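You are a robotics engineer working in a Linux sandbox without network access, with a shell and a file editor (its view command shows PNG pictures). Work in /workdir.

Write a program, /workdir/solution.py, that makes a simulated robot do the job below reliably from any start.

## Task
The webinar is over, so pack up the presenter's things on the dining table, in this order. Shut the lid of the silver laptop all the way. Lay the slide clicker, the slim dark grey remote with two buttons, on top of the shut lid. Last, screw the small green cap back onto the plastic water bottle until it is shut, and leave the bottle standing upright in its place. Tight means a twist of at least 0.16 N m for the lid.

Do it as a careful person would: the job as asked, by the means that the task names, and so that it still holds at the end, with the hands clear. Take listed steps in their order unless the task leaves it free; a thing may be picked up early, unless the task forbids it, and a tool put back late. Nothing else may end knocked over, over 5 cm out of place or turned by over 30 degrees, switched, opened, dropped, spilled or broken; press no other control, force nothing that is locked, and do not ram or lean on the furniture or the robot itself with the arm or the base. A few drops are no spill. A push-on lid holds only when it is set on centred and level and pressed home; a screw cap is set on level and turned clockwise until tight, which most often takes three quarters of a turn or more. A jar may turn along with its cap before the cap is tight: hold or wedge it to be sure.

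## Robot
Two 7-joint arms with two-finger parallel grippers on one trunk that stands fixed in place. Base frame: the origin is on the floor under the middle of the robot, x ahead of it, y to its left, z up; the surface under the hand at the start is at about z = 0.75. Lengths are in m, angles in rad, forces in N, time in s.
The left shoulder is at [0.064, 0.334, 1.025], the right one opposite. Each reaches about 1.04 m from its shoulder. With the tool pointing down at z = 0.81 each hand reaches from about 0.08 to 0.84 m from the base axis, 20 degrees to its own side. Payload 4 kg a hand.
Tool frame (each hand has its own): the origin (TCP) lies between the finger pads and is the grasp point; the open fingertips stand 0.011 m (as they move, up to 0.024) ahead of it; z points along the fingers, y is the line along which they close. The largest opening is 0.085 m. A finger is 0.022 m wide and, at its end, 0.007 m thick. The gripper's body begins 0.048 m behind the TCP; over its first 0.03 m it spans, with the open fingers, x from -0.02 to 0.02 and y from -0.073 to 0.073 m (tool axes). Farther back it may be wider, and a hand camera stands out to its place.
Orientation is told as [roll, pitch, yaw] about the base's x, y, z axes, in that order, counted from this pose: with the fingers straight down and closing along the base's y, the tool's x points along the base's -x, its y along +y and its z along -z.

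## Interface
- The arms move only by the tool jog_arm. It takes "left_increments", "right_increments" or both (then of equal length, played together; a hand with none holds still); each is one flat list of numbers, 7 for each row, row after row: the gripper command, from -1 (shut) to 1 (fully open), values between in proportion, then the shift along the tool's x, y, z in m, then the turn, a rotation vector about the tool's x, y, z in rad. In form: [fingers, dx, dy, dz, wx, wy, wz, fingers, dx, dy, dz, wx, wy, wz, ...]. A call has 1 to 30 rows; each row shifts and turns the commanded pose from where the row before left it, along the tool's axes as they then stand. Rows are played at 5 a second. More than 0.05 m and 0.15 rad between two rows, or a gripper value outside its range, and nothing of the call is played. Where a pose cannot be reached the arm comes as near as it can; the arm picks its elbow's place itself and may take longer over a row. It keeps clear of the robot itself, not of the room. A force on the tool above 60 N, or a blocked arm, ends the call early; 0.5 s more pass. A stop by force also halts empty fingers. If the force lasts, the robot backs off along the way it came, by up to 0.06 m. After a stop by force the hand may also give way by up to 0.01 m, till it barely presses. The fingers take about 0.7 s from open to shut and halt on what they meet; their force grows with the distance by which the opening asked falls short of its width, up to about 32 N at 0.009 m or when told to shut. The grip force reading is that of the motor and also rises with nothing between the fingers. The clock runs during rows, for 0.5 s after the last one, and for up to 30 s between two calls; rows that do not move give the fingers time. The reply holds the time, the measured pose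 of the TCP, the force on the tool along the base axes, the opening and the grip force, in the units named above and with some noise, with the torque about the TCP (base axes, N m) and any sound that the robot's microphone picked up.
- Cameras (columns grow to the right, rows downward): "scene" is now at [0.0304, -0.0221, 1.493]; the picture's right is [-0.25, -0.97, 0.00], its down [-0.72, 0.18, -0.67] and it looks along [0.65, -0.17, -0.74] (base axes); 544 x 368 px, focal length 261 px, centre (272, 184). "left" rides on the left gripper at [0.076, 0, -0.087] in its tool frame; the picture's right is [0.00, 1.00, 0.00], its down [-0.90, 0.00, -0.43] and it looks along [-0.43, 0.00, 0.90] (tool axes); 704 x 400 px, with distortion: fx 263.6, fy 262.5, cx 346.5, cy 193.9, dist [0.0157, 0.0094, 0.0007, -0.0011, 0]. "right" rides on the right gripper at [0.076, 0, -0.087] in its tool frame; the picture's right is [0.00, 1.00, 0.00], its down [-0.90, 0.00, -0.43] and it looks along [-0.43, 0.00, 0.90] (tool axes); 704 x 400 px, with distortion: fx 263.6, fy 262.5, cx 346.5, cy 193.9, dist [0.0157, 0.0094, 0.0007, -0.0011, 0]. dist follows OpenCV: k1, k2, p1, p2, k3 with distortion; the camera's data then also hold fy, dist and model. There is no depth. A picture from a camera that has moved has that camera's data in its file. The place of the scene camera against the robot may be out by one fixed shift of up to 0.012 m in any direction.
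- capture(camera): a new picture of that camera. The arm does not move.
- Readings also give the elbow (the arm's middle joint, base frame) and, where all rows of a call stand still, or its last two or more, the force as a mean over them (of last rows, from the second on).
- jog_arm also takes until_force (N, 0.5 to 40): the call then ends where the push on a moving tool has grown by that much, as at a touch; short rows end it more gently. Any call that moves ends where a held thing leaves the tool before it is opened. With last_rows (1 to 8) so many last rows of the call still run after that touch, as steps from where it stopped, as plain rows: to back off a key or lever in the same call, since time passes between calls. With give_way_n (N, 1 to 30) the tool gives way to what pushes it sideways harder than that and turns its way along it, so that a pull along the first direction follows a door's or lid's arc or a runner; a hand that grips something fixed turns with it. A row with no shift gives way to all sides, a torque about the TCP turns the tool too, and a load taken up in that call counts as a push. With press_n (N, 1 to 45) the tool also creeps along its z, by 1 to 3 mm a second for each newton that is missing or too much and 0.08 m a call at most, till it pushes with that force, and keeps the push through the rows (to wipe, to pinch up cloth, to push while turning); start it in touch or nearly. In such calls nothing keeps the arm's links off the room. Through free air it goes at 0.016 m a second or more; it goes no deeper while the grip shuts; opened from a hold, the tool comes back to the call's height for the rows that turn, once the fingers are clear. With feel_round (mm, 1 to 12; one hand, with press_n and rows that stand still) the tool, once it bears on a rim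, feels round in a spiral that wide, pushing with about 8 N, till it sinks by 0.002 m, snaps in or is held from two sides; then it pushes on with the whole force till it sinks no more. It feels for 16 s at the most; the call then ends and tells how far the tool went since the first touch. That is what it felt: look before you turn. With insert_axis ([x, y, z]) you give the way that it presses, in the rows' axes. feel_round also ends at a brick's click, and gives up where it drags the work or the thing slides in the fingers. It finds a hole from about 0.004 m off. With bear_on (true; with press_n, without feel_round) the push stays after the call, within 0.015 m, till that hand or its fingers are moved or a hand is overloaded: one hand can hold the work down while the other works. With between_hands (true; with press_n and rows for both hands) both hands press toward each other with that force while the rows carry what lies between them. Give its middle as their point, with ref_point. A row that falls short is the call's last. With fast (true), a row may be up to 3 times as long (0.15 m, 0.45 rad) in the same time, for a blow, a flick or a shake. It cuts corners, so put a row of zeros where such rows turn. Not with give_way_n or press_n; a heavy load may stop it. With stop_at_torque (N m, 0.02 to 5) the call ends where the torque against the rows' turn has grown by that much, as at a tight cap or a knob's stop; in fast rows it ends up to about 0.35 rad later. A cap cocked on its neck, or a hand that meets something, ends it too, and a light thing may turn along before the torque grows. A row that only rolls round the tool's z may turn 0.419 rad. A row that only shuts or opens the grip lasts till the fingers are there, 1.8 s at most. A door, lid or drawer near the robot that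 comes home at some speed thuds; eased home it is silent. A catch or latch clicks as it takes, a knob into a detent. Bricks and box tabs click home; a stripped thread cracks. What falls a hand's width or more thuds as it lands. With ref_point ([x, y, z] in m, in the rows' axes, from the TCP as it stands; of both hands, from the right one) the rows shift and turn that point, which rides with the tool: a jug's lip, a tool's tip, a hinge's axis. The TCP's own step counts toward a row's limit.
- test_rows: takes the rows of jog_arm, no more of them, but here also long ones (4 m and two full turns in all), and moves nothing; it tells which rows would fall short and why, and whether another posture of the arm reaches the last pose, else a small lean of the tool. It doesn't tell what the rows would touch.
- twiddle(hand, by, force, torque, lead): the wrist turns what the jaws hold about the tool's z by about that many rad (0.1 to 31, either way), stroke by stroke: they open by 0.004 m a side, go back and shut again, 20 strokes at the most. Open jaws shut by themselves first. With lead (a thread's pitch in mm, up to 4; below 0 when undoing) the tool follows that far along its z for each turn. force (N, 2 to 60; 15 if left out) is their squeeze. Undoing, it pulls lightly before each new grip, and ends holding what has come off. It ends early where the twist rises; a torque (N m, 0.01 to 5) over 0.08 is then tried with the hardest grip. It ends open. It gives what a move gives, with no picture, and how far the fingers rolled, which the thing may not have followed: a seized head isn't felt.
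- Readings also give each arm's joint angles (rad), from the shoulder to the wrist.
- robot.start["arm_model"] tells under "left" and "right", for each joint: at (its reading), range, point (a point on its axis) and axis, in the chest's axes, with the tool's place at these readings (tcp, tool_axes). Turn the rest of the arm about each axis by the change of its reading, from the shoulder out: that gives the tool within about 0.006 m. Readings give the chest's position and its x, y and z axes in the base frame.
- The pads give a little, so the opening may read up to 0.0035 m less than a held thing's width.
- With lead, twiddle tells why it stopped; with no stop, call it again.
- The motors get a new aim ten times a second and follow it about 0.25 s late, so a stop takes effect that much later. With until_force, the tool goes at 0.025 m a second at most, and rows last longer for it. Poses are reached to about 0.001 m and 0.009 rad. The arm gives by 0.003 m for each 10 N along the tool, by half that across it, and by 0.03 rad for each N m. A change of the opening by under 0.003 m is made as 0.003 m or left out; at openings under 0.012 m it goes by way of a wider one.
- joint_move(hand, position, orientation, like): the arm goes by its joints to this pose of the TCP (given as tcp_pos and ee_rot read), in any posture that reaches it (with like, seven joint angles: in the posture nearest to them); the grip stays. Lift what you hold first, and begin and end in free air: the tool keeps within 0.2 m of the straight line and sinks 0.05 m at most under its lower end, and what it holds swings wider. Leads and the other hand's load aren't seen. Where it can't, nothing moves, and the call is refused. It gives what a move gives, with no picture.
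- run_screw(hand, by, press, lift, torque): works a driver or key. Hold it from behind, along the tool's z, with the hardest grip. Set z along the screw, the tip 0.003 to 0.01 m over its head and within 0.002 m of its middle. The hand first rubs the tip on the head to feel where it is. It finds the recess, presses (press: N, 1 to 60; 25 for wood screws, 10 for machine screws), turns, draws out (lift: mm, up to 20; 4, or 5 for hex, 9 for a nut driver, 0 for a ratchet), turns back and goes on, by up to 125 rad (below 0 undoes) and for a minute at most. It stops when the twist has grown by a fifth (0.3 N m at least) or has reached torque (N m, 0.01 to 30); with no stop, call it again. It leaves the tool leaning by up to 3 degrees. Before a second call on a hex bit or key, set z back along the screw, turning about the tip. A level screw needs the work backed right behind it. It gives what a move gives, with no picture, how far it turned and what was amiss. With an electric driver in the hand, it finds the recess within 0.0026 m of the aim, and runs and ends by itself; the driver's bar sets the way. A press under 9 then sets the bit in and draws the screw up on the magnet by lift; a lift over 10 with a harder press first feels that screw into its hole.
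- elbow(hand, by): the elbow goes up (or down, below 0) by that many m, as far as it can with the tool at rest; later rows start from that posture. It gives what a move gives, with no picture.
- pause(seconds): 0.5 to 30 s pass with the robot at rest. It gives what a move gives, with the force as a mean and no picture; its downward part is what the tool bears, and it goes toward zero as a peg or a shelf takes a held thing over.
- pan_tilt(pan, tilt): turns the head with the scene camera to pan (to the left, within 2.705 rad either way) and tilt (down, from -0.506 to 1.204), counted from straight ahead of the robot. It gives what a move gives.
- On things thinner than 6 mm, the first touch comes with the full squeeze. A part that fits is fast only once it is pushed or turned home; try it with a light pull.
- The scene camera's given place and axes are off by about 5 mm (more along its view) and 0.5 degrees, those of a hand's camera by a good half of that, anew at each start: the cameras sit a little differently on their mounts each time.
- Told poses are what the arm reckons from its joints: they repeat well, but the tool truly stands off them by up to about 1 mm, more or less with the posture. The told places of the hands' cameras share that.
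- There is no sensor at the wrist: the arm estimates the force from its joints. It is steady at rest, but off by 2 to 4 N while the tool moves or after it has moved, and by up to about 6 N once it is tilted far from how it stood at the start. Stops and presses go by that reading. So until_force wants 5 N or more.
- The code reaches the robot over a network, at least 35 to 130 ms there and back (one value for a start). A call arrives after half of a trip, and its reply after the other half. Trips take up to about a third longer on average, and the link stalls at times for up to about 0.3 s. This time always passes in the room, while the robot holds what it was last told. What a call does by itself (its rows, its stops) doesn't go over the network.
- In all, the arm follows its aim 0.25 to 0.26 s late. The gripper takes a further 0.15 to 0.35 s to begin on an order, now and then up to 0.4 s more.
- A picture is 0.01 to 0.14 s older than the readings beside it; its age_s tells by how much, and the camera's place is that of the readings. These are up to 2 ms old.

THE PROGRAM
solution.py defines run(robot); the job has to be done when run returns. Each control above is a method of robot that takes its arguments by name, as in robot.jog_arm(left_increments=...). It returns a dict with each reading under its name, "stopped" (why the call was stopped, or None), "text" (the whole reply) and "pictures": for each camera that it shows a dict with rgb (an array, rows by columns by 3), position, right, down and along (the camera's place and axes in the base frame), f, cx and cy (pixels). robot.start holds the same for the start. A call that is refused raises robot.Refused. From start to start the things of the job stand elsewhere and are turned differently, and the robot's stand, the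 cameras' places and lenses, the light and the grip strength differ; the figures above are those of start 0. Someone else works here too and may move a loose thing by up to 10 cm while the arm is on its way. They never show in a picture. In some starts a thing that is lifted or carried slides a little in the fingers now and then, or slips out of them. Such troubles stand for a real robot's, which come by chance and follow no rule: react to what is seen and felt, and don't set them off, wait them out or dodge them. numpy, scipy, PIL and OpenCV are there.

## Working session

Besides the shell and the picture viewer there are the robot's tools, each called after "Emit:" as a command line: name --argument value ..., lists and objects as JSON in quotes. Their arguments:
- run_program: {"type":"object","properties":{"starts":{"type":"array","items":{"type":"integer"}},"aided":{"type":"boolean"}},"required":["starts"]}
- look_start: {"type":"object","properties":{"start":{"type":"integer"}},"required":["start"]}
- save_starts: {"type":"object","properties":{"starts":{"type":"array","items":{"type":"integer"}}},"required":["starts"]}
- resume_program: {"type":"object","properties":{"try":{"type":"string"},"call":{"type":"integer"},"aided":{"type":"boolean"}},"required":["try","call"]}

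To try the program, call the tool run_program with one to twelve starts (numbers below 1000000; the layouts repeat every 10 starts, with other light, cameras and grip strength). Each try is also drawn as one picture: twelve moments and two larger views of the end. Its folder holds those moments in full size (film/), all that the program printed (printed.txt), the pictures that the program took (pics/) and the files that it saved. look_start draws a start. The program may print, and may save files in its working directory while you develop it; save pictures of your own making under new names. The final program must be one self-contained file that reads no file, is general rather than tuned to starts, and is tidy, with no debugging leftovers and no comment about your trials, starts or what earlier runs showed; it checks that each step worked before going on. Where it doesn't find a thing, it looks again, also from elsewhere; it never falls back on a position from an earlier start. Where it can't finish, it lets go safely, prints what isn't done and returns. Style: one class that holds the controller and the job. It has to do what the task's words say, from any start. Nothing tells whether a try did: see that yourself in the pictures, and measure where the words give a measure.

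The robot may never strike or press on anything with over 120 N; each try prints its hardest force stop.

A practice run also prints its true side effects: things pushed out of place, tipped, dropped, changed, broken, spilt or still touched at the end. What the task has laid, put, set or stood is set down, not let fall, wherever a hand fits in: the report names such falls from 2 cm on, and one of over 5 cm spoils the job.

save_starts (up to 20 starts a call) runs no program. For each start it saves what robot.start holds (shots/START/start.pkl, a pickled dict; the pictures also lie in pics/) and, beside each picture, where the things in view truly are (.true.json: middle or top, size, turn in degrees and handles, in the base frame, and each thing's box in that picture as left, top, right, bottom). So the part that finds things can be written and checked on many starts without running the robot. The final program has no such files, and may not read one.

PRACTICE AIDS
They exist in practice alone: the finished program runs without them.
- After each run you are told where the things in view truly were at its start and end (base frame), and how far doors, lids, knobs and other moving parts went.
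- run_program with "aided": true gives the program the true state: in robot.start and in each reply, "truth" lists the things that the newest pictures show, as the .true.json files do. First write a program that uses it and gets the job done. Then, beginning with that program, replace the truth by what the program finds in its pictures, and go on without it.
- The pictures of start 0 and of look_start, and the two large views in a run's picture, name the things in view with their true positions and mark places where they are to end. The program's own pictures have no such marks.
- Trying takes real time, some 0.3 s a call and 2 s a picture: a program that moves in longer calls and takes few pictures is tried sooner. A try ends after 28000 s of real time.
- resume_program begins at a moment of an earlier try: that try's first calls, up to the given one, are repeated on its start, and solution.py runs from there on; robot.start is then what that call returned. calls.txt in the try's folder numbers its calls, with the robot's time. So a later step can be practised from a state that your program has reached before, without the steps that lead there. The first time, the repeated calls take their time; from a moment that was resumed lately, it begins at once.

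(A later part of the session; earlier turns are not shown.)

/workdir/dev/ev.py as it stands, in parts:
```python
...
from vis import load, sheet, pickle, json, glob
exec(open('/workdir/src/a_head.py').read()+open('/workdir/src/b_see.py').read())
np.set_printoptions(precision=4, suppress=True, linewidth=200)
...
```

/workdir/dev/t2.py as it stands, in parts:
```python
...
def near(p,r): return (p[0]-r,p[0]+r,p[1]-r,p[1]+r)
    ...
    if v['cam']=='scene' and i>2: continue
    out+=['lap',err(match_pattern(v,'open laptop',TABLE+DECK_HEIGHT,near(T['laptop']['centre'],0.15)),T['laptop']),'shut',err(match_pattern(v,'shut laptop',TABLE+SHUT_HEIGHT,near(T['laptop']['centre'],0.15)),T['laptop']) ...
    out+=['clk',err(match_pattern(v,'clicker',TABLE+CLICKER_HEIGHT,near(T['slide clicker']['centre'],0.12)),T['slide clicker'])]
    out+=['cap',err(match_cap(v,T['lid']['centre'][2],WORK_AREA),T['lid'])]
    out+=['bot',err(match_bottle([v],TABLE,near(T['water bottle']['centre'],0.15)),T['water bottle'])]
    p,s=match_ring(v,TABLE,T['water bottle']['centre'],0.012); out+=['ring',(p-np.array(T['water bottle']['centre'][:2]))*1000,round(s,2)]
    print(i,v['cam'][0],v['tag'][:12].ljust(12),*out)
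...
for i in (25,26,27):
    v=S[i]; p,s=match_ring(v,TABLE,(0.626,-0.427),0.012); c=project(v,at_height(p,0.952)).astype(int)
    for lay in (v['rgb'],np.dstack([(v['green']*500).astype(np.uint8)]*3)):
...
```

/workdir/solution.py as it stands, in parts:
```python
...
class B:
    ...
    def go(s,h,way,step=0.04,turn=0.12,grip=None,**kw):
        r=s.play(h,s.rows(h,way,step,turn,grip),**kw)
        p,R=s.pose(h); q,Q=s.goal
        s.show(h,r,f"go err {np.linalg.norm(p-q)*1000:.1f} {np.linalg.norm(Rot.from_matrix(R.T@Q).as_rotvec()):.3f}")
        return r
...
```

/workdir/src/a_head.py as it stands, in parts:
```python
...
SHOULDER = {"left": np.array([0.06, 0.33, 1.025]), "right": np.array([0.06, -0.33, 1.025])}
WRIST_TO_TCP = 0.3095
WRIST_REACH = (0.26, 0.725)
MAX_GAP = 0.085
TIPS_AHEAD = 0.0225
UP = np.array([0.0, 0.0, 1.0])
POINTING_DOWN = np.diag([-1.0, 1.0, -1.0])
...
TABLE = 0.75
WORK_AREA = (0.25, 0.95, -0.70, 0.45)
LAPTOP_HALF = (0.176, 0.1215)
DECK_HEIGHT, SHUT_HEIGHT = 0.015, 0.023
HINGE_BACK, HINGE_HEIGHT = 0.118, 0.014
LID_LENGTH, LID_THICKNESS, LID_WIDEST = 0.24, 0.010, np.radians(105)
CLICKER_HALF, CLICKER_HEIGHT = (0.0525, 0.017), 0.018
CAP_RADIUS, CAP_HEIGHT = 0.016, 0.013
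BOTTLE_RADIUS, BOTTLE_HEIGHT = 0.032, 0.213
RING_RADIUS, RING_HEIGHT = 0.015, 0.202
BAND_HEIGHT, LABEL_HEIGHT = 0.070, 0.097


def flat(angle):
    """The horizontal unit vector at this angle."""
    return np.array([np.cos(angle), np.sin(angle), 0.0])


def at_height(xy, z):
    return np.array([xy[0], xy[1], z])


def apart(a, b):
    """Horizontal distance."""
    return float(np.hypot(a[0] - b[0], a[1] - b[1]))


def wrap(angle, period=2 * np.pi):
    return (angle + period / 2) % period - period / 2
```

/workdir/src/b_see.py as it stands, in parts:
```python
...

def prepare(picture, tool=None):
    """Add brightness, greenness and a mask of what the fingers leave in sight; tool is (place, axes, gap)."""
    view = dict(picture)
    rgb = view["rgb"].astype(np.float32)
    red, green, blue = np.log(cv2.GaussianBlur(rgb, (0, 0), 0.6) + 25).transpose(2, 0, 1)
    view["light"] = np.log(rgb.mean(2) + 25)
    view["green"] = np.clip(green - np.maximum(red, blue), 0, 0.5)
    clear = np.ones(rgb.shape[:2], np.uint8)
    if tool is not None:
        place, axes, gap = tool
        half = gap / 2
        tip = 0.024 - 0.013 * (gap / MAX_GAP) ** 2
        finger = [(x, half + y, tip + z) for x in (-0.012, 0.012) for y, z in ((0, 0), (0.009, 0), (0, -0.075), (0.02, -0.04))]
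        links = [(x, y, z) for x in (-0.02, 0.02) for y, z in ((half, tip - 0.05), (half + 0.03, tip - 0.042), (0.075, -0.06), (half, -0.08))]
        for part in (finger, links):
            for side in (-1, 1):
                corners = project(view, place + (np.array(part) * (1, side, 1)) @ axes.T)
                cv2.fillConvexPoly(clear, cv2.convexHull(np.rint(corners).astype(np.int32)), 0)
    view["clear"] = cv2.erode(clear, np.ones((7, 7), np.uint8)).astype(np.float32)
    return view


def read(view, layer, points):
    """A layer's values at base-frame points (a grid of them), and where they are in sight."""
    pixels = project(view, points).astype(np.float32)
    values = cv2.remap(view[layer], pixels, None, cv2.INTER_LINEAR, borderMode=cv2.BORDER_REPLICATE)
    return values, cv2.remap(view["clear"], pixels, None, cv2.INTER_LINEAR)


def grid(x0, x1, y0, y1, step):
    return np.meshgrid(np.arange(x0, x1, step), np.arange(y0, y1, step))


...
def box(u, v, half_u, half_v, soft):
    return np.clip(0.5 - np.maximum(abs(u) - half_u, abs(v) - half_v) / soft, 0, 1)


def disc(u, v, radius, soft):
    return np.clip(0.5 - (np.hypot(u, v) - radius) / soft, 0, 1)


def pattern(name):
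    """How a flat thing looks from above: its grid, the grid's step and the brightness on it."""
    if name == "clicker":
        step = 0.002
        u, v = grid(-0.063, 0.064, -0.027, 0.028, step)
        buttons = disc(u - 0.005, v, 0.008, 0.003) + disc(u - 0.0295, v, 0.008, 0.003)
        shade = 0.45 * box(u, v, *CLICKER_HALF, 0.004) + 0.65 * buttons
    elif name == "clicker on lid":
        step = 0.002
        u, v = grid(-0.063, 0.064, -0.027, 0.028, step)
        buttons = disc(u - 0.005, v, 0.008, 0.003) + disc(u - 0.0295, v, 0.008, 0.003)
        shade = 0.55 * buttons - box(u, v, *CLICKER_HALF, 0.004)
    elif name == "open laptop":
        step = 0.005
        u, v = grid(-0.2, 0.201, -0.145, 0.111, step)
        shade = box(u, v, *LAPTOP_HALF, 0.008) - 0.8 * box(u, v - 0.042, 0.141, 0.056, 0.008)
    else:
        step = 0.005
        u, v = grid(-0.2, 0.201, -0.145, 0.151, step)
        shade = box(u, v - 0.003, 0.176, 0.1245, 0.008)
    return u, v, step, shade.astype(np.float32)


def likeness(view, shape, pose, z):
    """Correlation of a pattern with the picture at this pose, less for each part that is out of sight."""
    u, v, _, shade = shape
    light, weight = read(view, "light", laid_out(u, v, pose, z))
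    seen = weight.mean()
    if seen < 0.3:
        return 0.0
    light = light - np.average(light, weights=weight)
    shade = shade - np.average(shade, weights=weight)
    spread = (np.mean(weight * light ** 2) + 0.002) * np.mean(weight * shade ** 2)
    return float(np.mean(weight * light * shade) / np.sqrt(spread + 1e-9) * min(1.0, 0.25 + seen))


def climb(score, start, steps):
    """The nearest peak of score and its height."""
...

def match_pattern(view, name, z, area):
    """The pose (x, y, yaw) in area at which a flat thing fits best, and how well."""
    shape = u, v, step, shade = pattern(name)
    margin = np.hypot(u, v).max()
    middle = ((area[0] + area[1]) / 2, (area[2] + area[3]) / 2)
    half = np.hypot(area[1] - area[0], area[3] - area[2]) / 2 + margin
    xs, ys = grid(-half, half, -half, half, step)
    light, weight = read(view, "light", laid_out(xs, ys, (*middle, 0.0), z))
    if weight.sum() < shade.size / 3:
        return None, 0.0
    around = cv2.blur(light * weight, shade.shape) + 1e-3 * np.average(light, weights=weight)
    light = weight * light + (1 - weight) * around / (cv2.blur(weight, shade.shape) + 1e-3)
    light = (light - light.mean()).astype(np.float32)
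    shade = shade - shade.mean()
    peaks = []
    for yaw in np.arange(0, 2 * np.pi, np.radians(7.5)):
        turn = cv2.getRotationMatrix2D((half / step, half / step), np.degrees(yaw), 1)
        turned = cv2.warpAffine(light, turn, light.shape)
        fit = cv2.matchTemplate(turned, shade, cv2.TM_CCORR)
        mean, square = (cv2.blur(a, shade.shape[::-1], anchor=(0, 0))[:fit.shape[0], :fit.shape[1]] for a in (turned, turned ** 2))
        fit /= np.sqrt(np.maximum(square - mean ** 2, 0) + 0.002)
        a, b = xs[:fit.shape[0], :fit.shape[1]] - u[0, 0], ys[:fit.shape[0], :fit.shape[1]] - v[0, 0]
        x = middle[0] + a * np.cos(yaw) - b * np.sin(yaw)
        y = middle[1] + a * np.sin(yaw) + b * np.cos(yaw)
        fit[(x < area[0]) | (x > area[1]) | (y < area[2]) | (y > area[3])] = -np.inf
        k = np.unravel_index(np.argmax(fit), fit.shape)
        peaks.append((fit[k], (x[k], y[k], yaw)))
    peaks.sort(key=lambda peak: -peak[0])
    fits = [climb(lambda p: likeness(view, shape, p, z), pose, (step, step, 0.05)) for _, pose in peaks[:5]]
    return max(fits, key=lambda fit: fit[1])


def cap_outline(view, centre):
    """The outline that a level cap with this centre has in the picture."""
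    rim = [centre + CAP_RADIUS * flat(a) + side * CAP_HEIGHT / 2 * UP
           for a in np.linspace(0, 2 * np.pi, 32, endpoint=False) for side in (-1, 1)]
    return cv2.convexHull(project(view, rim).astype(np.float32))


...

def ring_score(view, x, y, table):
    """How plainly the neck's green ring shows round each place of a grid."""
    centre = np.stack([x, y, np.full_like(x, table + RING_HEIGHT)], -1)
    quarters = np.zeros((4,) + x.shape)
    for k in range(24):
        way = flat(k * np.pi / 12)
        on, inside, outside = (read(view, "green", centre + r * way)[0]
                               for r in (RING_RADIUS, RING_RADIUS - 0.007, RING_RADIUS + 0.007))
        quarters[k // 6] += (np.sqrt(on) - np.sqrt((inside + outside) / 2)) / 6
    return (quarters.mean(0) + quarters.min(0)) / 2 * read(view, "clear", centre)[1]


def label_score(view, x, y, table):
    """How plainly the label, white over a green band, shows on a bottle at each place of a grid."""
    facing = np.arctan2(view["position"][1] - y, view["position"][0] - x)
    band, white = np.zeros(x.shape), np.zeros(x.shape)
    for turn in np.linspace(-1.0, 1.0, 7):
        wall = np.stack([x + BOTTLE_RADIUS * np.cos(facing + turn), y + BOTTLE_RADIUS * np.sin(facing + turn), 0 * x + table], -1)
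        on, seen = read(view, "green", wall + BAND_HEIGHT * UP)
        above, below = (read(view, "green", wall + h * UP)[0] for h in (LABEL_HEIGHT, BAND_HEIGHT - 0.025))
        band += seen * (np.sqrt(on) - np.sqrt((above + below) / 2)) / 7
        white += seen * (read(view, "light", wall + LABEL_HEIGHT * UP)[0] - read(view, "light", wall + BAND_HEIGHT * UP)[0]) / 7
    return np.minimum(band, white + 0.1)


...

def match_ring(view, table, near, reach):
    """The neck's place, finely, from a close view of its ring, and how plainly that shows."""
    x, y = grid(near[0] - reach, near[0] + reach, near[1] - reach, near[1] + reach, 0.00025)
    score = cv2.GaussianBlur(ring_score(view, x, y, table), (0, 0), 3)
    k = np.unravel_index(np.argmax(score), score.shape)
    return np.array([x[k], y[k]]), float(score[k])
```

```bash
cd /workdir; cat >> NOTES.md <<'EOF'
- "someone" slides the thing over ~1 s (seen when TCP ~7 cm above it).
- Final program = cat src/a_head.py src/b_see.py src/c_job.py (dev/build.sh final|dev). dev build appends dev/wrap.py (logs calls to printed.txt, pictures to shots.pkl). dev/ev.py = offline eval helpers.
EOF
python3 - <<'EOF'
import re
s=open('src/a_head.py').read()
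s=s.replace("TIPS_AHEAD = 0.0225\n","").replace("RING_RADIUS, RING_HEIGHT = 0.015, 0.202","RING_RADIUS, RING_HEIGHT = 0.0157, 0.202")
s=s.replace('''BAND_HEIGHT, LABEL_HEIGHT = 0.070, 0.097
''','''BAND_HEIGHT, LABEL_HEIGHT = 0.070, 0.097
WIDTH = {"clicker": 2 * CLICKER_HALF[1], "cap": 2 * CAP_RADIUS, "bottle": 2 * BOTTLE_RADIUS}
HEIGHT = {"clicker": CLICKER_HEIGHT, "cap": CAP_HEIGHT}
LEAST_LIKENESS = {"open laptop": 0.72, "shut laptop": 0.72, "clicker": 0.66, "cap": 0.75, "bottle": 0.12, "neck": 0.12}
TIGHT_TWIST = 0.35

# Places to look from with a hand's camera: x, y, z and the wrist's swivel.
LOOKOUTS = {"left": [(0.47, 0.25, 1.20, 0.55), (0.45, 0.05, 1.15, 0.8), (0.55, 0.20, 1.14, 1.6), (0.34, 0.20, 1.15, 0.55)],
            "right": [(0.42, -0.30, 1.20, 5.75), (0.52, -0.20, 1.14, 5.5), (0.32, -0.25, 1.15, 5.75), (0.47, -0.48, 1.15, 5.75)]}
ASIDE = {"left": (0.42, 0.36, 1.15, 0.8), "right": (0.30, -0.56, 1.18, 5.6)}
''')
s+='''def around(place, reach):
    return (place[0] - reach, place[0] + reach, place[1] - reach, place[1] + reach)


def tips_ahead(gap):
    """How far the fingertips stand ahead of the TCP at this opening."""
    return np.sqrt(0.057 ** 2 - (gap / 2 - 0.006) ** 2) - 0.033


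def tool_axes(yaw, lean=(0.0, 0.0)):
    return (Rotation.from_rotvec([lean[1], -lean[0], 0]) * Rotation.from_rotvec(yaw * UP)).as_matrix() @ POINTING_DOWN


def heading(hand, place):
    """The direction from the shoulder to a place. The wrist can swivel from just past it to nearly a full turn on."""
    return np.arctan2(place[1] - SHOULDER[hand][1], place[0] - SHOULDER[hand][0])


def make_pose(place, yaw, lean=(0.0, 0.0)):
    return np.array([*place, yaw, *lean], float)


def swivelled(hand, place, swivel):
    """The pose that points straight down at a place, with the wrist swivelled this far."""
    return make_pose(place, heading(hand, place) + swivel)


def between(poses, step, turn):
    """Poses along the straight lines through these, in steps of at most this shift and turn."""
    path = [poses[0]]
    for a, b in zip(poses, poses[1:]):
        count = max(1, int(np.ceil(max(np.linalg.norm((b - a)[:3]) / step, np.linalg.norm((b - a)[3:]) / turn))))
        path.extend(np.linspace(a, b, count + 1)[1:])
    return path


def in_reach(hand, pose):
    wrist = pose[:3] - WRIST_TO_TCP * tool_axes(pose[3], pose[4:])[:, 2]
    return WRIST_REACH[0] < np.linalg.norm(wrist - SHOULDER[hand]) < WRIST_REACH[1]


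'''
open('src/a_head.py','w').write(s)

s=open('src/b_see.py').read()
s=s.replace('''def prepare(picture, tool=None):
    """Add brightness, greenness and a mask of what the fingers leave in sight; tool is (place, axes, gap)."""''','''def prepare(picture, tool=None, holding_cap=False):
    """Add brightness, greenness and a mask of what the hand leaves in sight; tool is (place, axes, gap)."""''')
s=s.replace('''        half = gap / 2
        tip = 0.024 - 0.013 * (gap / MAX_GAP) ** 2
''','''        half, tip = gap / 2, tips_ahead(gap)
''')
s=s.replace('''        links = [(x, y, z) for x in (-0.02, 0.02) for y, z in ((half, tip - 0.05), (half + 0.03, tip - 0.042), (0.075, -0.06), (half, -0.08))]
        for part in (finger, links):
''','''        links = [(x, half + y, tip + z) for x in (-0.018, 0.018) for y, z in ((0, -0.055), (0.026, -0.048), (0.045, -0.08), (0, -0.1))]
        cap = [(x, y, z) for x, y in ((-0.02, 0), (-0.02, 0.016), (0.012, 0.016), (0.018, 0)) for z in (0.008, 0.028)]
        for part in [finger, links] + [cap] * holding_cap:
''')
a=s.index('def pattern(name):'); b=s.index('def likeness(')
s=s[:a]+'''def pattern(name):
    """How a flat thing looks from above: its grid, the grid's step and the brightness on it."""
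    if name == "open laptop":
        step = 0.005
        u, v = grid(-0.2, 0.201, -0.145, 0.111, step)
        shade = box(u, v, *LAPTOP_HALF, 0.008) - 0.8 * box(u, v - 0.042, 0.141, 0.056, 0.008)
    elif name == "shut laptop":
        step = 0.005
        u, v = grid(-0.2, 0.201, -0.145, 0.146, step)
        shade = box(u, v, *LAPTOP_HALF, 0.008)
    else:
        step = 0.002
        u, v = grid(-0.017, 0.044, -0.009, 0.01, step) if name == "buttons" else grid(-0.063, 0.064, -0.027, 0.028, step)
        buttons = disc(u - 0.005, v, 0.008, 0.003) + disc(u - 0.0295, v, 0.008, 0.003)
        body = {"buttons": 0.0, "clicker on table": 0.7, "clicker on lid": -1.5}[name]
        shade = buttons + body * box(u, v, *CLICKER_HALF, 0.004)
    return u, v, step, shade.astype(np.float32)


'''+s[b:]
s=s.replace('''def match_pattern(view, name, z, area):
    """The pose (x, y, yaw) in area at which a flat thing fits best, and how well."""
    shape = u, v, step, shade = pattern(name)
''','''def match_pattern(view, names, z, area):
    """The pose (x, y, yaw) in area at which a flat thing fits best, and how well.

    The first of the named patterns is searched for; all of them have to fit there.
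    """
    shapes = [pattern(name) for name in names]
    u, v, step, shade = shapes[0]

    def score(pose):
        return np.prod([max(likeness(view, shape, pose, z), 1e-3) for shape in shapes]) ** (1 / len(shapes))

''')
s=s.replace("around = cv2.blur(light","nearby = cv2.blur(light").replace("(1 - weight) * around /","(1 - weight) * nearby /")
a=s.index("        k = np.unravel_index(np.argmax(fit), fit.shape)\n        peaks"); b=s.index("def cap_outline")
s=s[:a]+'''        for _ in range(3):
            k = np.unravel_index(np.argmax(fit), fit.shape)
            if fit[k] > 0:
                peaks.append((x[k], y[k], yaw))
                fit[np.hypot(x - x[k], y - y[k]) < margin] = -np.inf
    peaks.sort(key=score, reverse=True)
    fits = [climb(score, pose, (step, step, 0.05)) for pose in peaks[:4]]
    return max(fits, key=lambda fit: fit[1], default=(None, 0.0))


'''+s[b:]
a=s.index("def ring_score("); b=s.index("def label_score")
s=s[:a]+'''def ring_score(view, x, y, table):
    """How plainly the near arc of the neck's green ring shows round each place of a grid."""
    facing = np.arctan2(view["position"][1] - y, view["position"][0] - x)
    centre = np.stack([x, y, np.full_like(x, table + RING_HEIGHT)], -1)
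    thirds = np.zeros((3,) + x.shape)
    for k, turn in enumerate(np.linspace(-1.75, 1.75, 18)):
        way = np.stack([np.cos(facing + turn), np.sin(facing + turn), 0 * x], -1)
        on, seen = read(view, "green", centre + RING_RADIUS * way)
        inside, outside = (read(view, "green", centre + (RING_RADIUS + r) * way)[0] for r in (-0.007, 0.007))
        thirds[k // 6] += seen * (np.sqrt(on) - np.sqrt((inside + outside) / 2)) / 6
    return (thirds.mean(0) + thirds.min(0)) / 2


'''+s[b:]
s=s.replace('''def match_ring(view, table, near, reach):
    """The neck's place, finely, from a close view of its ring, and how plainly that shows."""
    x, y = grid(near[0] - reach, near[0] + reach, near[1] - reach, near[1] + reach, 0.00025)''','''def match_ring(view, table, area):
    """The neck's place in area, finely, from a close view of its ring, and how plainly that shows."""
    x, y = grid(*area, 0.00025)''')
open('src/b_see.py','w').write(s)
EOF
cat > src/c_job.py <<'EOF'
# ---------------------------------------------------------------- the controller and the job

class Packer:
    """Drives the two arms through the job. A step that goes wrong raises RuntimeError and is tried again."""

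    def __init__(self, robot):
        self.robot = robot
        self.now = robot.start
        self.asked_gap = {"left": MAX_GAP, "right": MAX_GAP}
        self.held = {"left": None, "right": None}
        self.table = TABLE
        self.where = {}
        self.lid_shut = False
        self.cap_tight = False
        self.grip_height = 0.0
        self.cap_in_grip = None

    # ------------------------------------------------------------ moving

    def tool(self, hand):
        """The tool's place, its axes and the opening."""
        axes = Rotation.from_euler("xyz", self.now[f"{hand}_ee_rot"]).as_matrix() @ POINTING_DOWN
        return np.array(self.now[f"{hand}_tcp_pos"]), axes, self.now[f"{hand}_finger_gap"]

    def pose(self, hand):
        """The tool's pose, with the yaw counted the way the wrist is wound."""
        place, axes, _ = self.tool(hand)
        aside = np.hypot(*axes[:2, 2])
        lean = axes[:2, 2] / max(aside, 1e-9) * np.arctan2(aside, -axes[2, 2])
        rolled = tool_axes(0.0, lean).T @ axes
        wrist = self.now[f"{hand}_joint angles"][6] * (1 if hand == "right" else -1)
        wound = heading(hand, place) + np.pi + wrist
        return make_pose(place, wound + wrap(-np.arctan2(rolled[1, 0], rolled[0, 0]) - wound), lean)

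    def play(self, hand, steps, **options):
        """Play steps (shift and turn in the tool's axes); tell whether they were stopped."""
        command = 2 * self.asked_gap[hand] / MAX_GAP - 1
        for first in range(0, len(steps), 30):
            rows = [float(value) for step in steps[first:first + 30] for value in (command, *step)]
            self.now = self.robot.jog_arm(**{f"{hand}_increments": rows}, **options)
            self.check_grips()
            if self.now["stopped"] or "out of reach" in self.now["text"]:
                return bool(self.now["stopped"])
        return False

    def check_grips(self):
        for hand, name in self.held.items():
            if name and self.tool(hand)[2] < WIDTH[name] - 0.008:
                self.held[hand] = None
                raise RuntimeError(f"the {name} slipped out of the fingers")

    def follow(self, hand, poses, step=0.04, turn=0.12, **options):
        """Go through the poses in straight lines. With a stop among the options, tell whether it came."""
        path = between([self.pose(hand), *poses], step, turn)
        axes = [tool_axes(pose[3], pose[4:]) for pose in path]
        steps = [(*(axes[k].T @ (path[k + 1] - path[k])[:3]), *Rotation.from_matrix(axes[k].T @ axes[k + 1]).as_rotvec())
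                 for k in range(len(path) - 1)]
        stopped = self.play(hand, steps, **options)
        if stopped and options:
            return True
        miss = self.pose(hand) - path[-1]
        if np.linalg.norm(miss[:3]) > 0.012 or np.linalg.norm(miss[3:]) > 0.1:
            raise RuntimeError(f"the {hand} hand did not get there ({self.now['stopped'] or 'out of reach'})")
        return False

    def to_height(self, hand, z, step=0.02):
        """Go straight up or down, but no higher than the arm reaches."""
        pose = self.pose(hand)
        start, pose[2] = pose[2], z
        while pose[2] > start and not in_reach(hand, pose):
            pose[2] -= 0.005
        self.follow(hand, [pose], step)

    def touch_down(self, hand, lowest, force=6.0, step=0.0025):
        """Go straight down till something is felt; give the TCP's height there, or None."""
        count = max(1, int(np.ceil((self.tool(hand)[0][2] - lowest) / step)))
        down = (*(self.tool(hand)[1].T @ (-step * UP)), 0, 0, 0)
        return self.tool(hand)[0][2] if self.play(hand, [down] * count, until_force=force) else None

    def fingers(self, hand, gap):
        self.asked_gap[hand] = gap
        self.play(hand, [np.zeros(6)])

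    def grasp(self, hand, name, gap=0.0):
        self.fingers(hand, gap)
        if abs(self.tool(hand)[2] - WIDTH[name] + 0.001) > 0.0035 or self.now[f"{hand}_gripper_force"] < 5:
            self.release(hand, name)
            raise RuntimeError(f"the fingers did not close squarely on the {name}")
        self.held[hand] = name

    def release(self, hand, name):
        self.held[hand] = None
        self.fingers(hand, min(WIDTH[name] + 0.022, MAX_GAP))

    def clearance(self, poses, gap, apart_from=()):
        """The least distance from the hand at these poses to the things known to stand on the table."""
        half = gap / 2
        balls = [(0, 0, -z, 0.048) for z in (0.11, 0.17, 0.23)] + [(0.076, 0, -0.097, 0.025)]
        for side in (-1, 1):
            balls += [(0, side * (half + 0.003), 0.012, 0.011), (0, side * (half + 0.012), -0.035, 0.022),
                      (0, side * 0.03, -0.075, 0.035), (0.06, side * 0.03, -0.16, 0.03)]
            if "clicker" in self.held.values():
                balls.append((side * 0.04, 0, 0.008, 0.018))
        balls = np.array(balls)
        centres = np.array([pose[:3] + balls[:, :3] @ tool_axes(pose[3], pose[4:]).T for pose in poses])
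        posts = []
        for name, place in self.where.items():
            if name in apart_from or name in self.held.values():
                continue
            if name == "bottle":
                posts += [(place, BOTTLE_RADIUS, 0.17), (place, 0.018, BOTTLE_HEIGHT + 0.005)]
            elif name == "cap":
                posts.append((place, CAP_RADIUS, CAP_HEIGHT))
            elif name == "clicker":
                top = self.surface(place) - self.table + CLICKER_HEIGHT
                posts += [(place + u * flat(place[2]), 0.02, top) for u in (-0.035, 0, 0.035)]
        least = 1.0
        for place, radius, top in posts:
            beside = np.maximum(np.hypot(centres[..., 0] - place[0], centres[..., 1] - place[1]) - radius, 0)
            above = np.maximum(centres[..., 2] - self.table - top, 0)
            least = min(least, (np.hypot(beside, above) - balls[:, 3]).min())
        return least

    def travel(self, hand, goal):
        """Go to a pose by the shortest way that is in reach and gives the bottle a wide berth."""
        start = self.pose(hand)
        routes = [[goal]]
        for share in (0.25, 0.5, 0.75):
            for shift in ((-0.07, 0, 0), (-0.14, 0, 0), (0, 0.1, 0), (0, -0.1, 0), (-0.07, 0.07, 0), (0, 0, 0.08), (0, 0, 0.16)):
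                routes.append([start + share * (goal - start) + make_pose(shift, 0.0), goal])
        top = max(start[2], goal[2], self.table + BOTTLE_HEIGHT + 0.06)
        routes.append([make_pose(at_height(start, top), start[3], start[4:]), make_pose(at_height(goal, top), goal[3], goal[4:]), goal])
        gap = max(self.tool(hand)[2], self.asked_gap[hand])

        def cost(route):
            path = between([start, *route], 0.02, 0.2)
            length = sum(np.linalg.norm((b - a)[:3]) for a, b in zip(path, path[1:]))
            crowding = max(0.04 - self.clearance(path, gap, ("cap", "clicker")), 0)
            return length + 50 * crowding + sum(not in_reach(hand, pose) for pose in path[1:])

        self.follow(hand, min(routes, key=cost), step=0.025 if self.held[hand] else 0.04)

    def go_to(self, hand, post):
        self.travel(hand, swivelled(hand, post[:3], post[3]))

    def stand_aside(self, hand):
        if not self.held[hand]:
            self.asked_gap[hand] = MAX_GAP
        if np.linalg.norm(self.tool(hand)[0] - ASIDE[hand][:3]) > 0.02:
            self.go_to(hand, ASIDE[hand])

    # ------------------------------------------------------------ looking

    def look(self, camera):
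        return self.prepared(camera, self.robot.capture(camera=camera)["pictures"][camera])

    def prepared(self, camera, picture):
        if camera == "scene":
            return prepare(picture)
        return prepare(picture, self.tool(camera), self.held[camera] == "cap")

    def over_laptop(self, place, margin=0.0):
        laptop = self.where["laptop"]
        offset = at_height(place, 0) - at_height(laptop, 0)
        return all(abs(offset @ flat(laptop[2] + k * np.pi / 2)) < LAPTOP_HALF[k] - margin for k in (0, 1))

    def surface(self, place):
        """The height of what a thing at this place lies on."""
        return self.table + SHUT_HEIGHT * (self.lid_shut and self.over_laptop(place))

    def spot(self, name, views, area=WORK_AREA):
        """Where the views, newest last, show a thing within area, or None."""
        view = views[-1]
        if name == "bottle":
            found = [match_bottle(views, self.table, area)]
        elif name == "neck":
            found = [match_ring(view, self.table, area)]
        elif name == "open laptop":
            found = [match_pattern(view, [name], self.table + DECK_HEIGHT, area)]
        elif name == "shut laptop":
            found = [match_pattern(view, [name], self.table + SHUT_HEIGHT, area)]
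        else:
            found = []
            for ground, rise in (("table", 0.0), ("lid", SHUT_HEIGHT))[:1 + self.lid_shut]:
                z = self.table + rise
                if name == "cap":
                    place, score = match_cap(view, z + CAP_HEIGHT / 2, area)
                else:
                    place, score = match_pattern(view, [f"clicker on {ground}", "buttons"], z + CLICKER_HEIGHT + 0.001, area)
                if place is not None and abs(self.surface(place) - z) < 0.01:
                    found.append((place, score))
        place, score = max(found, key=lambda fit: fit[1], default=(None, 0.0))
        return place if score > LEAST_LIKENESS[name] else None

    def search(self, name, hands, views=()):
        """Find a thing in the views at hand, or else by looking from one place after another."""
        views = list(views)
        for count in range(len(views), 0, -1):
            place = self.spot(name, views[:count])
            if place is not None:
                return place
        for hand in hands:
            self.stand_aside("left" if hand == "right" else "right")
            for post in LOOKOUTS[hand]:
                self.go_to(hand, post)
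                views.append(self.look(hand))
                place = self.spot(name, views)
                if place is not None:
                    return place
        for hand in SHOULDER:
            self.stand_aside(hand)
        for pan in (0.0, -0.5, 0.5):
            self.now = self.robot.pan_tilt(pan=pan, tilt=0.85)
            views.append(self.look("scene"))
            place = self.spot(name, views)
            if place is not None:
                return place
        raise RuntimeError(f"the {name} is not to be seen")

    def survey(self):
        views = {camera: [self.prepared(camera, picture)] for camera, picture in self.robot.start["pictures"].items()}
        for hand in ("right", "left"):
            self.to_height(hand, max(self.tool(hand)[0][2], self.table + 0.4))
            self.go_to(hand, LOOKOUTS[hand][0])
            views[hand].append(self.look(hand))
        self.where["bottle"] = self.search("bottle", ("right", "left"), views["scene"] + views["left"] + views["right"])
        self.where["laptop"] = self.search("open laptop", ("left", "right"), views["left"])
        for name in ("clicker", "cap"):
            self.where[name] = self.search(name, ("right", "left"), views["left"] + views["right"])

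    # ------------------------------------------------------------ the laptop

    def lid_path(self, laptop, along):
        """Poses for the shut fingers from behind the lid, opened its widest, round to nearly shut."""
        front = flat(laptop[2] - np.pi / 2)
        hinge = at_height(laptop, self.table + HINGE_HEIGHT) - HINGE_BACK * front + along * flat(laptop[2])
        finger = tips_ahead(0.0) * UP - 0.011 * front
        arc = [hinge + finger + (LID_LENGTH - 0.035) * (np.cos(a) * front + np.sin(a) * UP)
               + LID_THICKNESS * (np.cos(a) * UP - np.sin(a) * front) for a in np.radians([*range(90, 5, -5), 6, 4])]
        behind = arc[0] + (LID_LENGTH * np.cos(LID_WIDEST) - 0.02) * front
        swivels = [(laptop[2] + turn - heading("left", arc[8])) % (2 * np.pi) for turn in (-np.pi / 2, np.pi / 2)]
        yaw = heading("left", arc[8]) + next(s for s in swivels if 0.8 < s < 5.5)
        return [make_pose(place, yaw) for place in (behind + 0.08 * UP, behind, *arc)]

    def shut_laptop(self):
        laptop = self.where["laptop"]
        near_end = np.sign((SHOULDER["left"] - at_height(laptop, 0)) @ flat(laptop[2]))
        paths = [self.lid_path(laptop, near_end * along) for along in (0.08, 0.1, 0.12, 0.14, 0.05, 0.0)]
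        paths = [path for path in paths if all(in_reach("left", pose) for pose in path)]
        if not paths:
            raise RuntimeError("the laptop's lid is out of reach")
        above, behind, *arc = max(paths, key=lambda path: min(self.clearance(path[:6], 0.0), 0.04))
        self.asked_gap["left"] = 0.0
        self.follow("left", [above + make_pose(0.04 * UP * in_reach("left", above + make_pose(0.04 * UP, 0)), 0), above])
        if self.follow("left", [behind], step=0.005, until_force=8.0):
            self.to_height("left", above[2])
            self.where["laptop"] = self.search("open laptop", ("left", "right"))
            raise RuntimeError("the fingers met something behind the lid")
        self.follow("left", arc, step=0.02)
        shut_at = self.table + SHUT_HEIGHT + tips_ahead(0.0)
        touched = self.touch_down("left", shut_at - 0.012, force=8.0, step=0.002)
        if touched is not None and touched > shut_at + 0.0015:
            touched = self.touch_down("left", shut_at - 0.012, force=14.0, step=0.002)
        self.to_height("left", shut_at + 0.06)
        self.asked_gap["left"] = MAX_GAP
        over = at_height(laptop, self.table + 0.33) - 0.17 * flat(heading("left", laptop))
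        self.follow("left", [swivelled("left", over, 0.7)])
        seen = self.spot("shut laptop", [self.look("left")], around(laptop, 0.12))
        if touched is None or abs(touched - shut_at) > 0.004 or seen is None:
            self.where["laptop"] = laptop if seen is not None else self.search("open laptop", ("left", "right"))
            raise RuntimeError("the lid is not shut")
        self.where["laptop"] = np.array([*seen[:2], laptop[2] + wrap(seen[2] - laptop[2], np.pi)])
        self.lid_shut = True

    # ------------------------------------------------------------ picking up and setting down

    def plan_grasp(self, hand, name):
        """The pose on the surface under the thing from which the fingers take it with the most room, or None."""
        place = self.where[name]
        spot = at_height(place, self.surface(place) + tips_ahead(WIDTH[name]))
        if name == "clicker":
            swivels = [(place[2] + turn - heading(hand, place)) % (2 * np.pi) for turn in (0, np.pi)]
            options = [(swivelled(hand, spot, s) + make_pose(shift * flat(place[2]), 0), abs(shift))
                       for s in swivels if 0.5 < s < 5.8 for shift in (0.0, -0.012, 0.012, -0.024, 0.024)]
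        else:
            options = [(swivelled(hand, spot, s), 0.0) for s in np.arange(2.2, 5.8, 0.25)]
        yaw = self.pose(hand)[3]

        def merit(option):
            pose, off_centre = option
            sweep = [pose - make_pose((0, 0, 0), turn) for turn in ((0, 0.8, 1.6) if name == "cap" else (0,))]
            room = self.clearance(sweep, WIDTH[name] + 0.022, (name,))
            return min(room, 0.02) - 0.2 * off_centre - 0.0005 * abs(pose[3] - yaw)

        options = [o for o in options if in_reach(hand, o[0]) and in_reach(hand, o[0] + make_pose(0.1 * UP, 0))]
        return max(options, key=merit)[0] if options else None

    def still_there(self, hand, name, tolerance):
        """Look at a thing again, note where it is now, and tell whether that is where it was."""
        old = self.where[name]
        new = self.spot(name, [self.look(hand)], around(old, 0.13))
        if new is None:
            return None
        self.where[name] = new
        return apart(old, new) < tolerance and (name == "cap" or abs(wrap(new[2] - old[2])) < 0.12)

    def pick(self, hand, name):
        """Take a thing from above, looking at it anew on the way down. Tell whether it was in reach."""
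        wide = WIDTH[name] + 0.022
        for _ in range(6):
            grasp = self.plan_grasp(hand, name)
            if grasp is None:
                return False
            self.asked_gap[hand] = wide
            self.travel(hand, grasp + make_pose(0.1 * UP, 0))
            steady = self.still_there(hand, name, 0.02)
            if steady is None:
                self.where[name] = self.search(name, (hand, "left" if hand == "right" else "right"))
                self.stand_aside("left" if hand == "right" else "right")
            if not steady or (grasp := self.plan_grasp(hand, name)) is None:
                continue
            self.follow(hand, [grasp + make_pose(z * UP, 0) for z in (0.08, HEIGHT[name] + 0.012)], step=0.015)
            if self.still_there(hand, name, 0.006):
                surface = self.surface(self.where[name])
                touched = self.touch_down(hand, surface + tips_ahead(wide) - 0.008)
                if touched is not None and touched - tips_ahead(wide) < surface + 0.006:
                    surface = touched - tips_ahead(wide)
                    self.to_height(hand, surface + tips_ahead(WIDTH[name]) + 0.003)
                    if self.still_there(hand, name, 0.006):
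                        self.grasp(hand, name)
                        self.grip_height = self.tool(hand)[0][2] - surface
                        return True
            self.to_height(hand, grasp[2] + 0.1)
        raise RuntimeError(f"the fingers found no way round the {name}")

    def set_down(self, hand, place, yaw):
        """Carry what is held low over the table to a place, set it down there by touch and let go."""
        name = self.held[hand]
        rest = self.surface(place) + self.grip_height
        low = max(self.table + 0.046, self.surface(place) + 0.023, self.surface(self.pose(hand)) + 0.023) + self.grip_height
        if self.tool(hand)[0][2] < low:
            self.to_height(hand, low, step=0.012)
        self.travel(hand, make_pose(at_height(place, low), yaw))
        touched = self.touch_down(hand, rest - 0.01)
        if touched is not None and touched > rest + 0.004:
            touched = self.touch_down(hand, rest - 0.01, force=12.0)
        if touched is None:
            raise RuntimeError(f"the {name} met nothing to lie on")
        self.release(hand, name)
        self.where[name] = np.array([place[0], place[1], yaw])
        self.to_height(hand, rest + 0.1)

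    def free_place(self, name):
        """The nearest place on the bare table that both hands reach, with room round it."""
        start = self.where[name]
        places = [np.array([x, y]) for x in np.arange(0.38, 0.58, 0.02) for y in np.arange(-0.3, 0.02, 0.02)]

        def merit(place):
            spot = at_height(place, self.table + 0.025)
            if self.over_laptop(place, -0.09) or not all(in_reach(hand, make_pose(spot + 0.13 * UP, 0)) for hand in SHOULDER):
                return -1.0
            room = self.clearance([make_pose(spot, yaw) for yaw in np.arange(0, 6.2, 0.8)], MAX_GAP, (name,))
            return min(room, 0.04) - 0.02 * apart(place, start)

        return max(places, key=merit)

    def fetch(self, hand, name):
        """Get a thing into this hand; the other one first brings it nearer if need be."""
        other = "left" if hand == "right" else "right"
        self.stand_aside(other)
        if self.pick(hand, name):
            return
        self.stand_aside(hand)
        if not self.pick(other, name):
            raise RuntimeError(f"the {name} is out of reach")
        place = self.free_place(name)
        self.set_down(other, place, self.pose(other)[3] + heading(other, place) - heading(other, self.pose(other)))
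        self.still_there(other, name, 0.02)
        self.stand_aside(other)
        if not self.pick(hand, name):
            raise RuntimeError(f"the {name} is out of reach")

    # ------------------------------------------------------------ the clicker

    def lay_clicker(self):
        self.fetch("left", "clicker")
        laptop = self.where["laptop"]
        place = at_height(laptop, self.table + 0.17)
        while not in_reach("left", make_pose(place, 0)) and self.over_laptop(place, 0.06):
            place -= 0.005 * flat(heading("left", laptop))
        swivel = np.clip(self.pose("left")[3] - heading("left", self.pose("left")), 1.4, 4.9)
        yaw = heading("left", place) + swivel
        self.set_down("left", place, yaw + wrap(laptop[2] - yaw, np.pi / 2))
        if self.still_there("left", "clicker", 0.02) is None or not self.over_laptop(self.where["clicker"], 0.04):
            raise RuntimeError("the clicker does not lie on the lid")

    # ------------------------------------------------------------ the bottle

    def cap_seen_in_grip(self, view):
        """Where the right camera sees the held cap, in the tool's axes."""
        place, axes, _ = self.tool("right")
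        centre, score = match_cap(view, place[2] - self.grip_height + CAP_HEIGHT / 2, around(place, 0.03))
        return None if score < 0.6 else (axes.T @ (centre - place))[:2]

    def take_cap(self):
        """Pick the cap up, centred on the wrist's axis by gripping it from two sides in turn."""
        self.fetch("right", "cap")
        self.release("right", "cap")
        self.follow("right", [self.pose("right") - make_pose((0, 0, 0), np.pi / 2)], turn=0.14)
        self.grasp("right", "cap")
        self.cap_in_grip = self.cap_seen_in_grip(self.look("right"))
        if self.cap_in_grip is None:
            raise RuntimeError("the cap is not to be seen in the fingers")
        self.to_height("right", self.tool("right")[0][2] + 0.04, step=0.012)

    def see_neck(self, reach):
        """The neck's place as the right camera sees it from over the bottle, or None."""
        view = self.look("right")
        seen = self.cap_seen_in_grip(view)
        if seen is None or np.linalg.norm(seen - self.cap_in_grip) > 0.0015:
            raise RuntimeError("the cap has slid in the fingers")
        return self.spot("neck", [view], around(self.where["bottle"], reach))

    def hover_over_neck(self):
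        """Bring the cap over the neck and give the camera's error there, from two opposite views."""
        z = self.table + BOTTLE_HEIGHT + self.grip_height + 0.03
        for _ in range(4):
            hover = swivelled("right", at_height(self.where["bottle"], z), 5.7)
            if not in_reach("right", hover):
                raise RuntimeError("the bottle's neck is out of reach")
            self.travel("right", hover - make_pose((0, 0, 0), np.pi))
            first = self.see_neck(0.03)
            if first is None:
                self.where["bottle"] = self.search("bottle", ("right", "left"))
                continue
            self.where["bottle"] = first
            if apart(first, hover) > 0.012:
                continue
            self.follow("right", [hover], turn=0.14)
            second = self.see_neck(0.02)
            if second is not None and apart(first, second) < 0.016:
                self.where["bottle"] = (first + second) / 2
                return (second - first) / 2
        raise RuntimeError("the bottle's neck is not to be seen")

    def hold_bottle(self, camera_error):
        """Take the bottle from the side with the left hand while the right camera keeps an eye on it."""
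        bottle = at_height(self.where["bottle"], self.table + 0.09)
        for turn in (0.0, -0.3, 0.3, -0.6, 0.6):
            way = heading("left", bottle) + turn
            grip = make_pose(bottle, way + np.pi, flat(way)[:2] * (np.pi / 2 - 0.2))
            back = make_pose(-tool_axes(grip[3], grip[4:])[:, 2], 0)
            if in_reach("left", grip) and in_reach("left", grip + 0.15 * back):
                break
        else:
            return
        self.asked_gap["left"] = MAX_GAP
        self.follow("left", [grip + 0.15 * back + make_pose(0.07 * UP, 0), grip + 0.15 * back])
        for distance in (0.065, 0.0):
            self.follow("left", [grip + distance * back], step=0.015)
            neck = self.see_neck(0.012)
            if neck is None or apart(neck - camera_error, bottle) > 0.004:
                raise RuntimeError("the bottle has moved")
        self.grasp("left", "bottle", WIDTH["bottle"] - 0.005)

    def seat_cap(self, camera_error):
        """Set the cap level over the neck, down to where the thread begins."""
        on_rim = self.table + BOTTLE_HEIGHT + self.grip_height
        neck = self.see_neck(0.012)
        if neck is None:
            raise RuntimeError("the bottle's neck is not to be seen")
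        self.where["bottle"] = neck - camera_error
        ready = make_pose(at_height(self.where["bottle"], on_rim + 0.005), self.pose("right")[3])
        for _ in range(3):
            self.follow("right", [ready], step=0.01)
            if apart(self.pose("right"), ready) < 0.0005:
                break
        touched = self.touch_down("right", on_rim - 0.014, step=0.0015)
        if touched is not None and touched > on_rim - 0.004:
            self.play("right", [np.zeros(6)] * 3, press_n=8.0, feel_round=5.0)
        if touched is None or self.tool("right")[0][2] > on_rim - 0.004:
            raise RuntimeError("the cap did not go over the neck")

    def twist(self):
        return self.now["right_wrist_torque"][2]

    def screw_cap(self):
        """Turn the cap clockwise, gripping anew where the wrist runs out, till it has run down and is tight."""
        seated = self.tool("right")[0][2]
        free_running = []
        turned = 0.0
        while turned < 16:
            before = self.pose("right")
            left = before[3] - heading("right", before) - 0.45
            if left < 0.15:
                self.release("right", "cap")
                self.follow("right", [before + make_pose((0, 0, 0), 3.0)], turn=0.14)
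                self.grasp("right", "cap")
                continue
            step, count = (0.15, 8) if turned < 3.3 else (0.06, 12)
            stopped = self.play("right", [(0, 0, 0, 0, 0, step)] * min(count, int(left / step)), press_n=6.0, stop_at_torque=0.3)
            turned += max(before[3] - self.pose("right")[3], 0.05)
            if not stopped and turned < 4:
                free_running.append(self.twist())
                continue
            zero = np.median(free_running) if free_running else 0.0
            for _ in range(6 if stopped else 0):
                self.play("right", [(0, 0, 0, 0, 0, 0.05)])
                turned += 0.05
                if self.twist() - zero > TIGHT_TWIST:
                    break
            if self.twist() - zero > TIGHT_TWIST:
                if seated - self.tool("right")[0][2] > 0.0015 and turned > 2.5:
                    print(f"The cap is tight after {turned / (2 * np.pi):.2f} turns, at {self.twist() - zero:.2f} N m.")
                    self.cap_tight = True
                    return
                self.play("right", [(0, 0, 0, 0, 0, -0.1)] * int(turned / 0.1), press_n=3.0)
                raise RuntimeError("the cap jammed before it had run down")
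        raise RuntimeError("the cap does not get tight")

    def leave_bottle(self):
        """Open the left hand, draw it straight back if it is by the bottle, and take it away."""
        pose = self.pose("left")
        if np.linalg.norm(pose[4:]) > 0.8:
            self.release("left", "bottle")
            distance = max(0.15 - apart(pose, self.where["bottle"]), 0.0)
            pose = pose - make_pose(distance * self.tool("left")[1][:, 2], 0)
            self.follow("left", [pose], step=0.015)
            self.follow("left", [pose + make_pose(0.07 * UP, 0), swivelled("left", ASIDE["left"][:3], np.pi)])
        self.stand_aside("left")

    def close_bottle(self):
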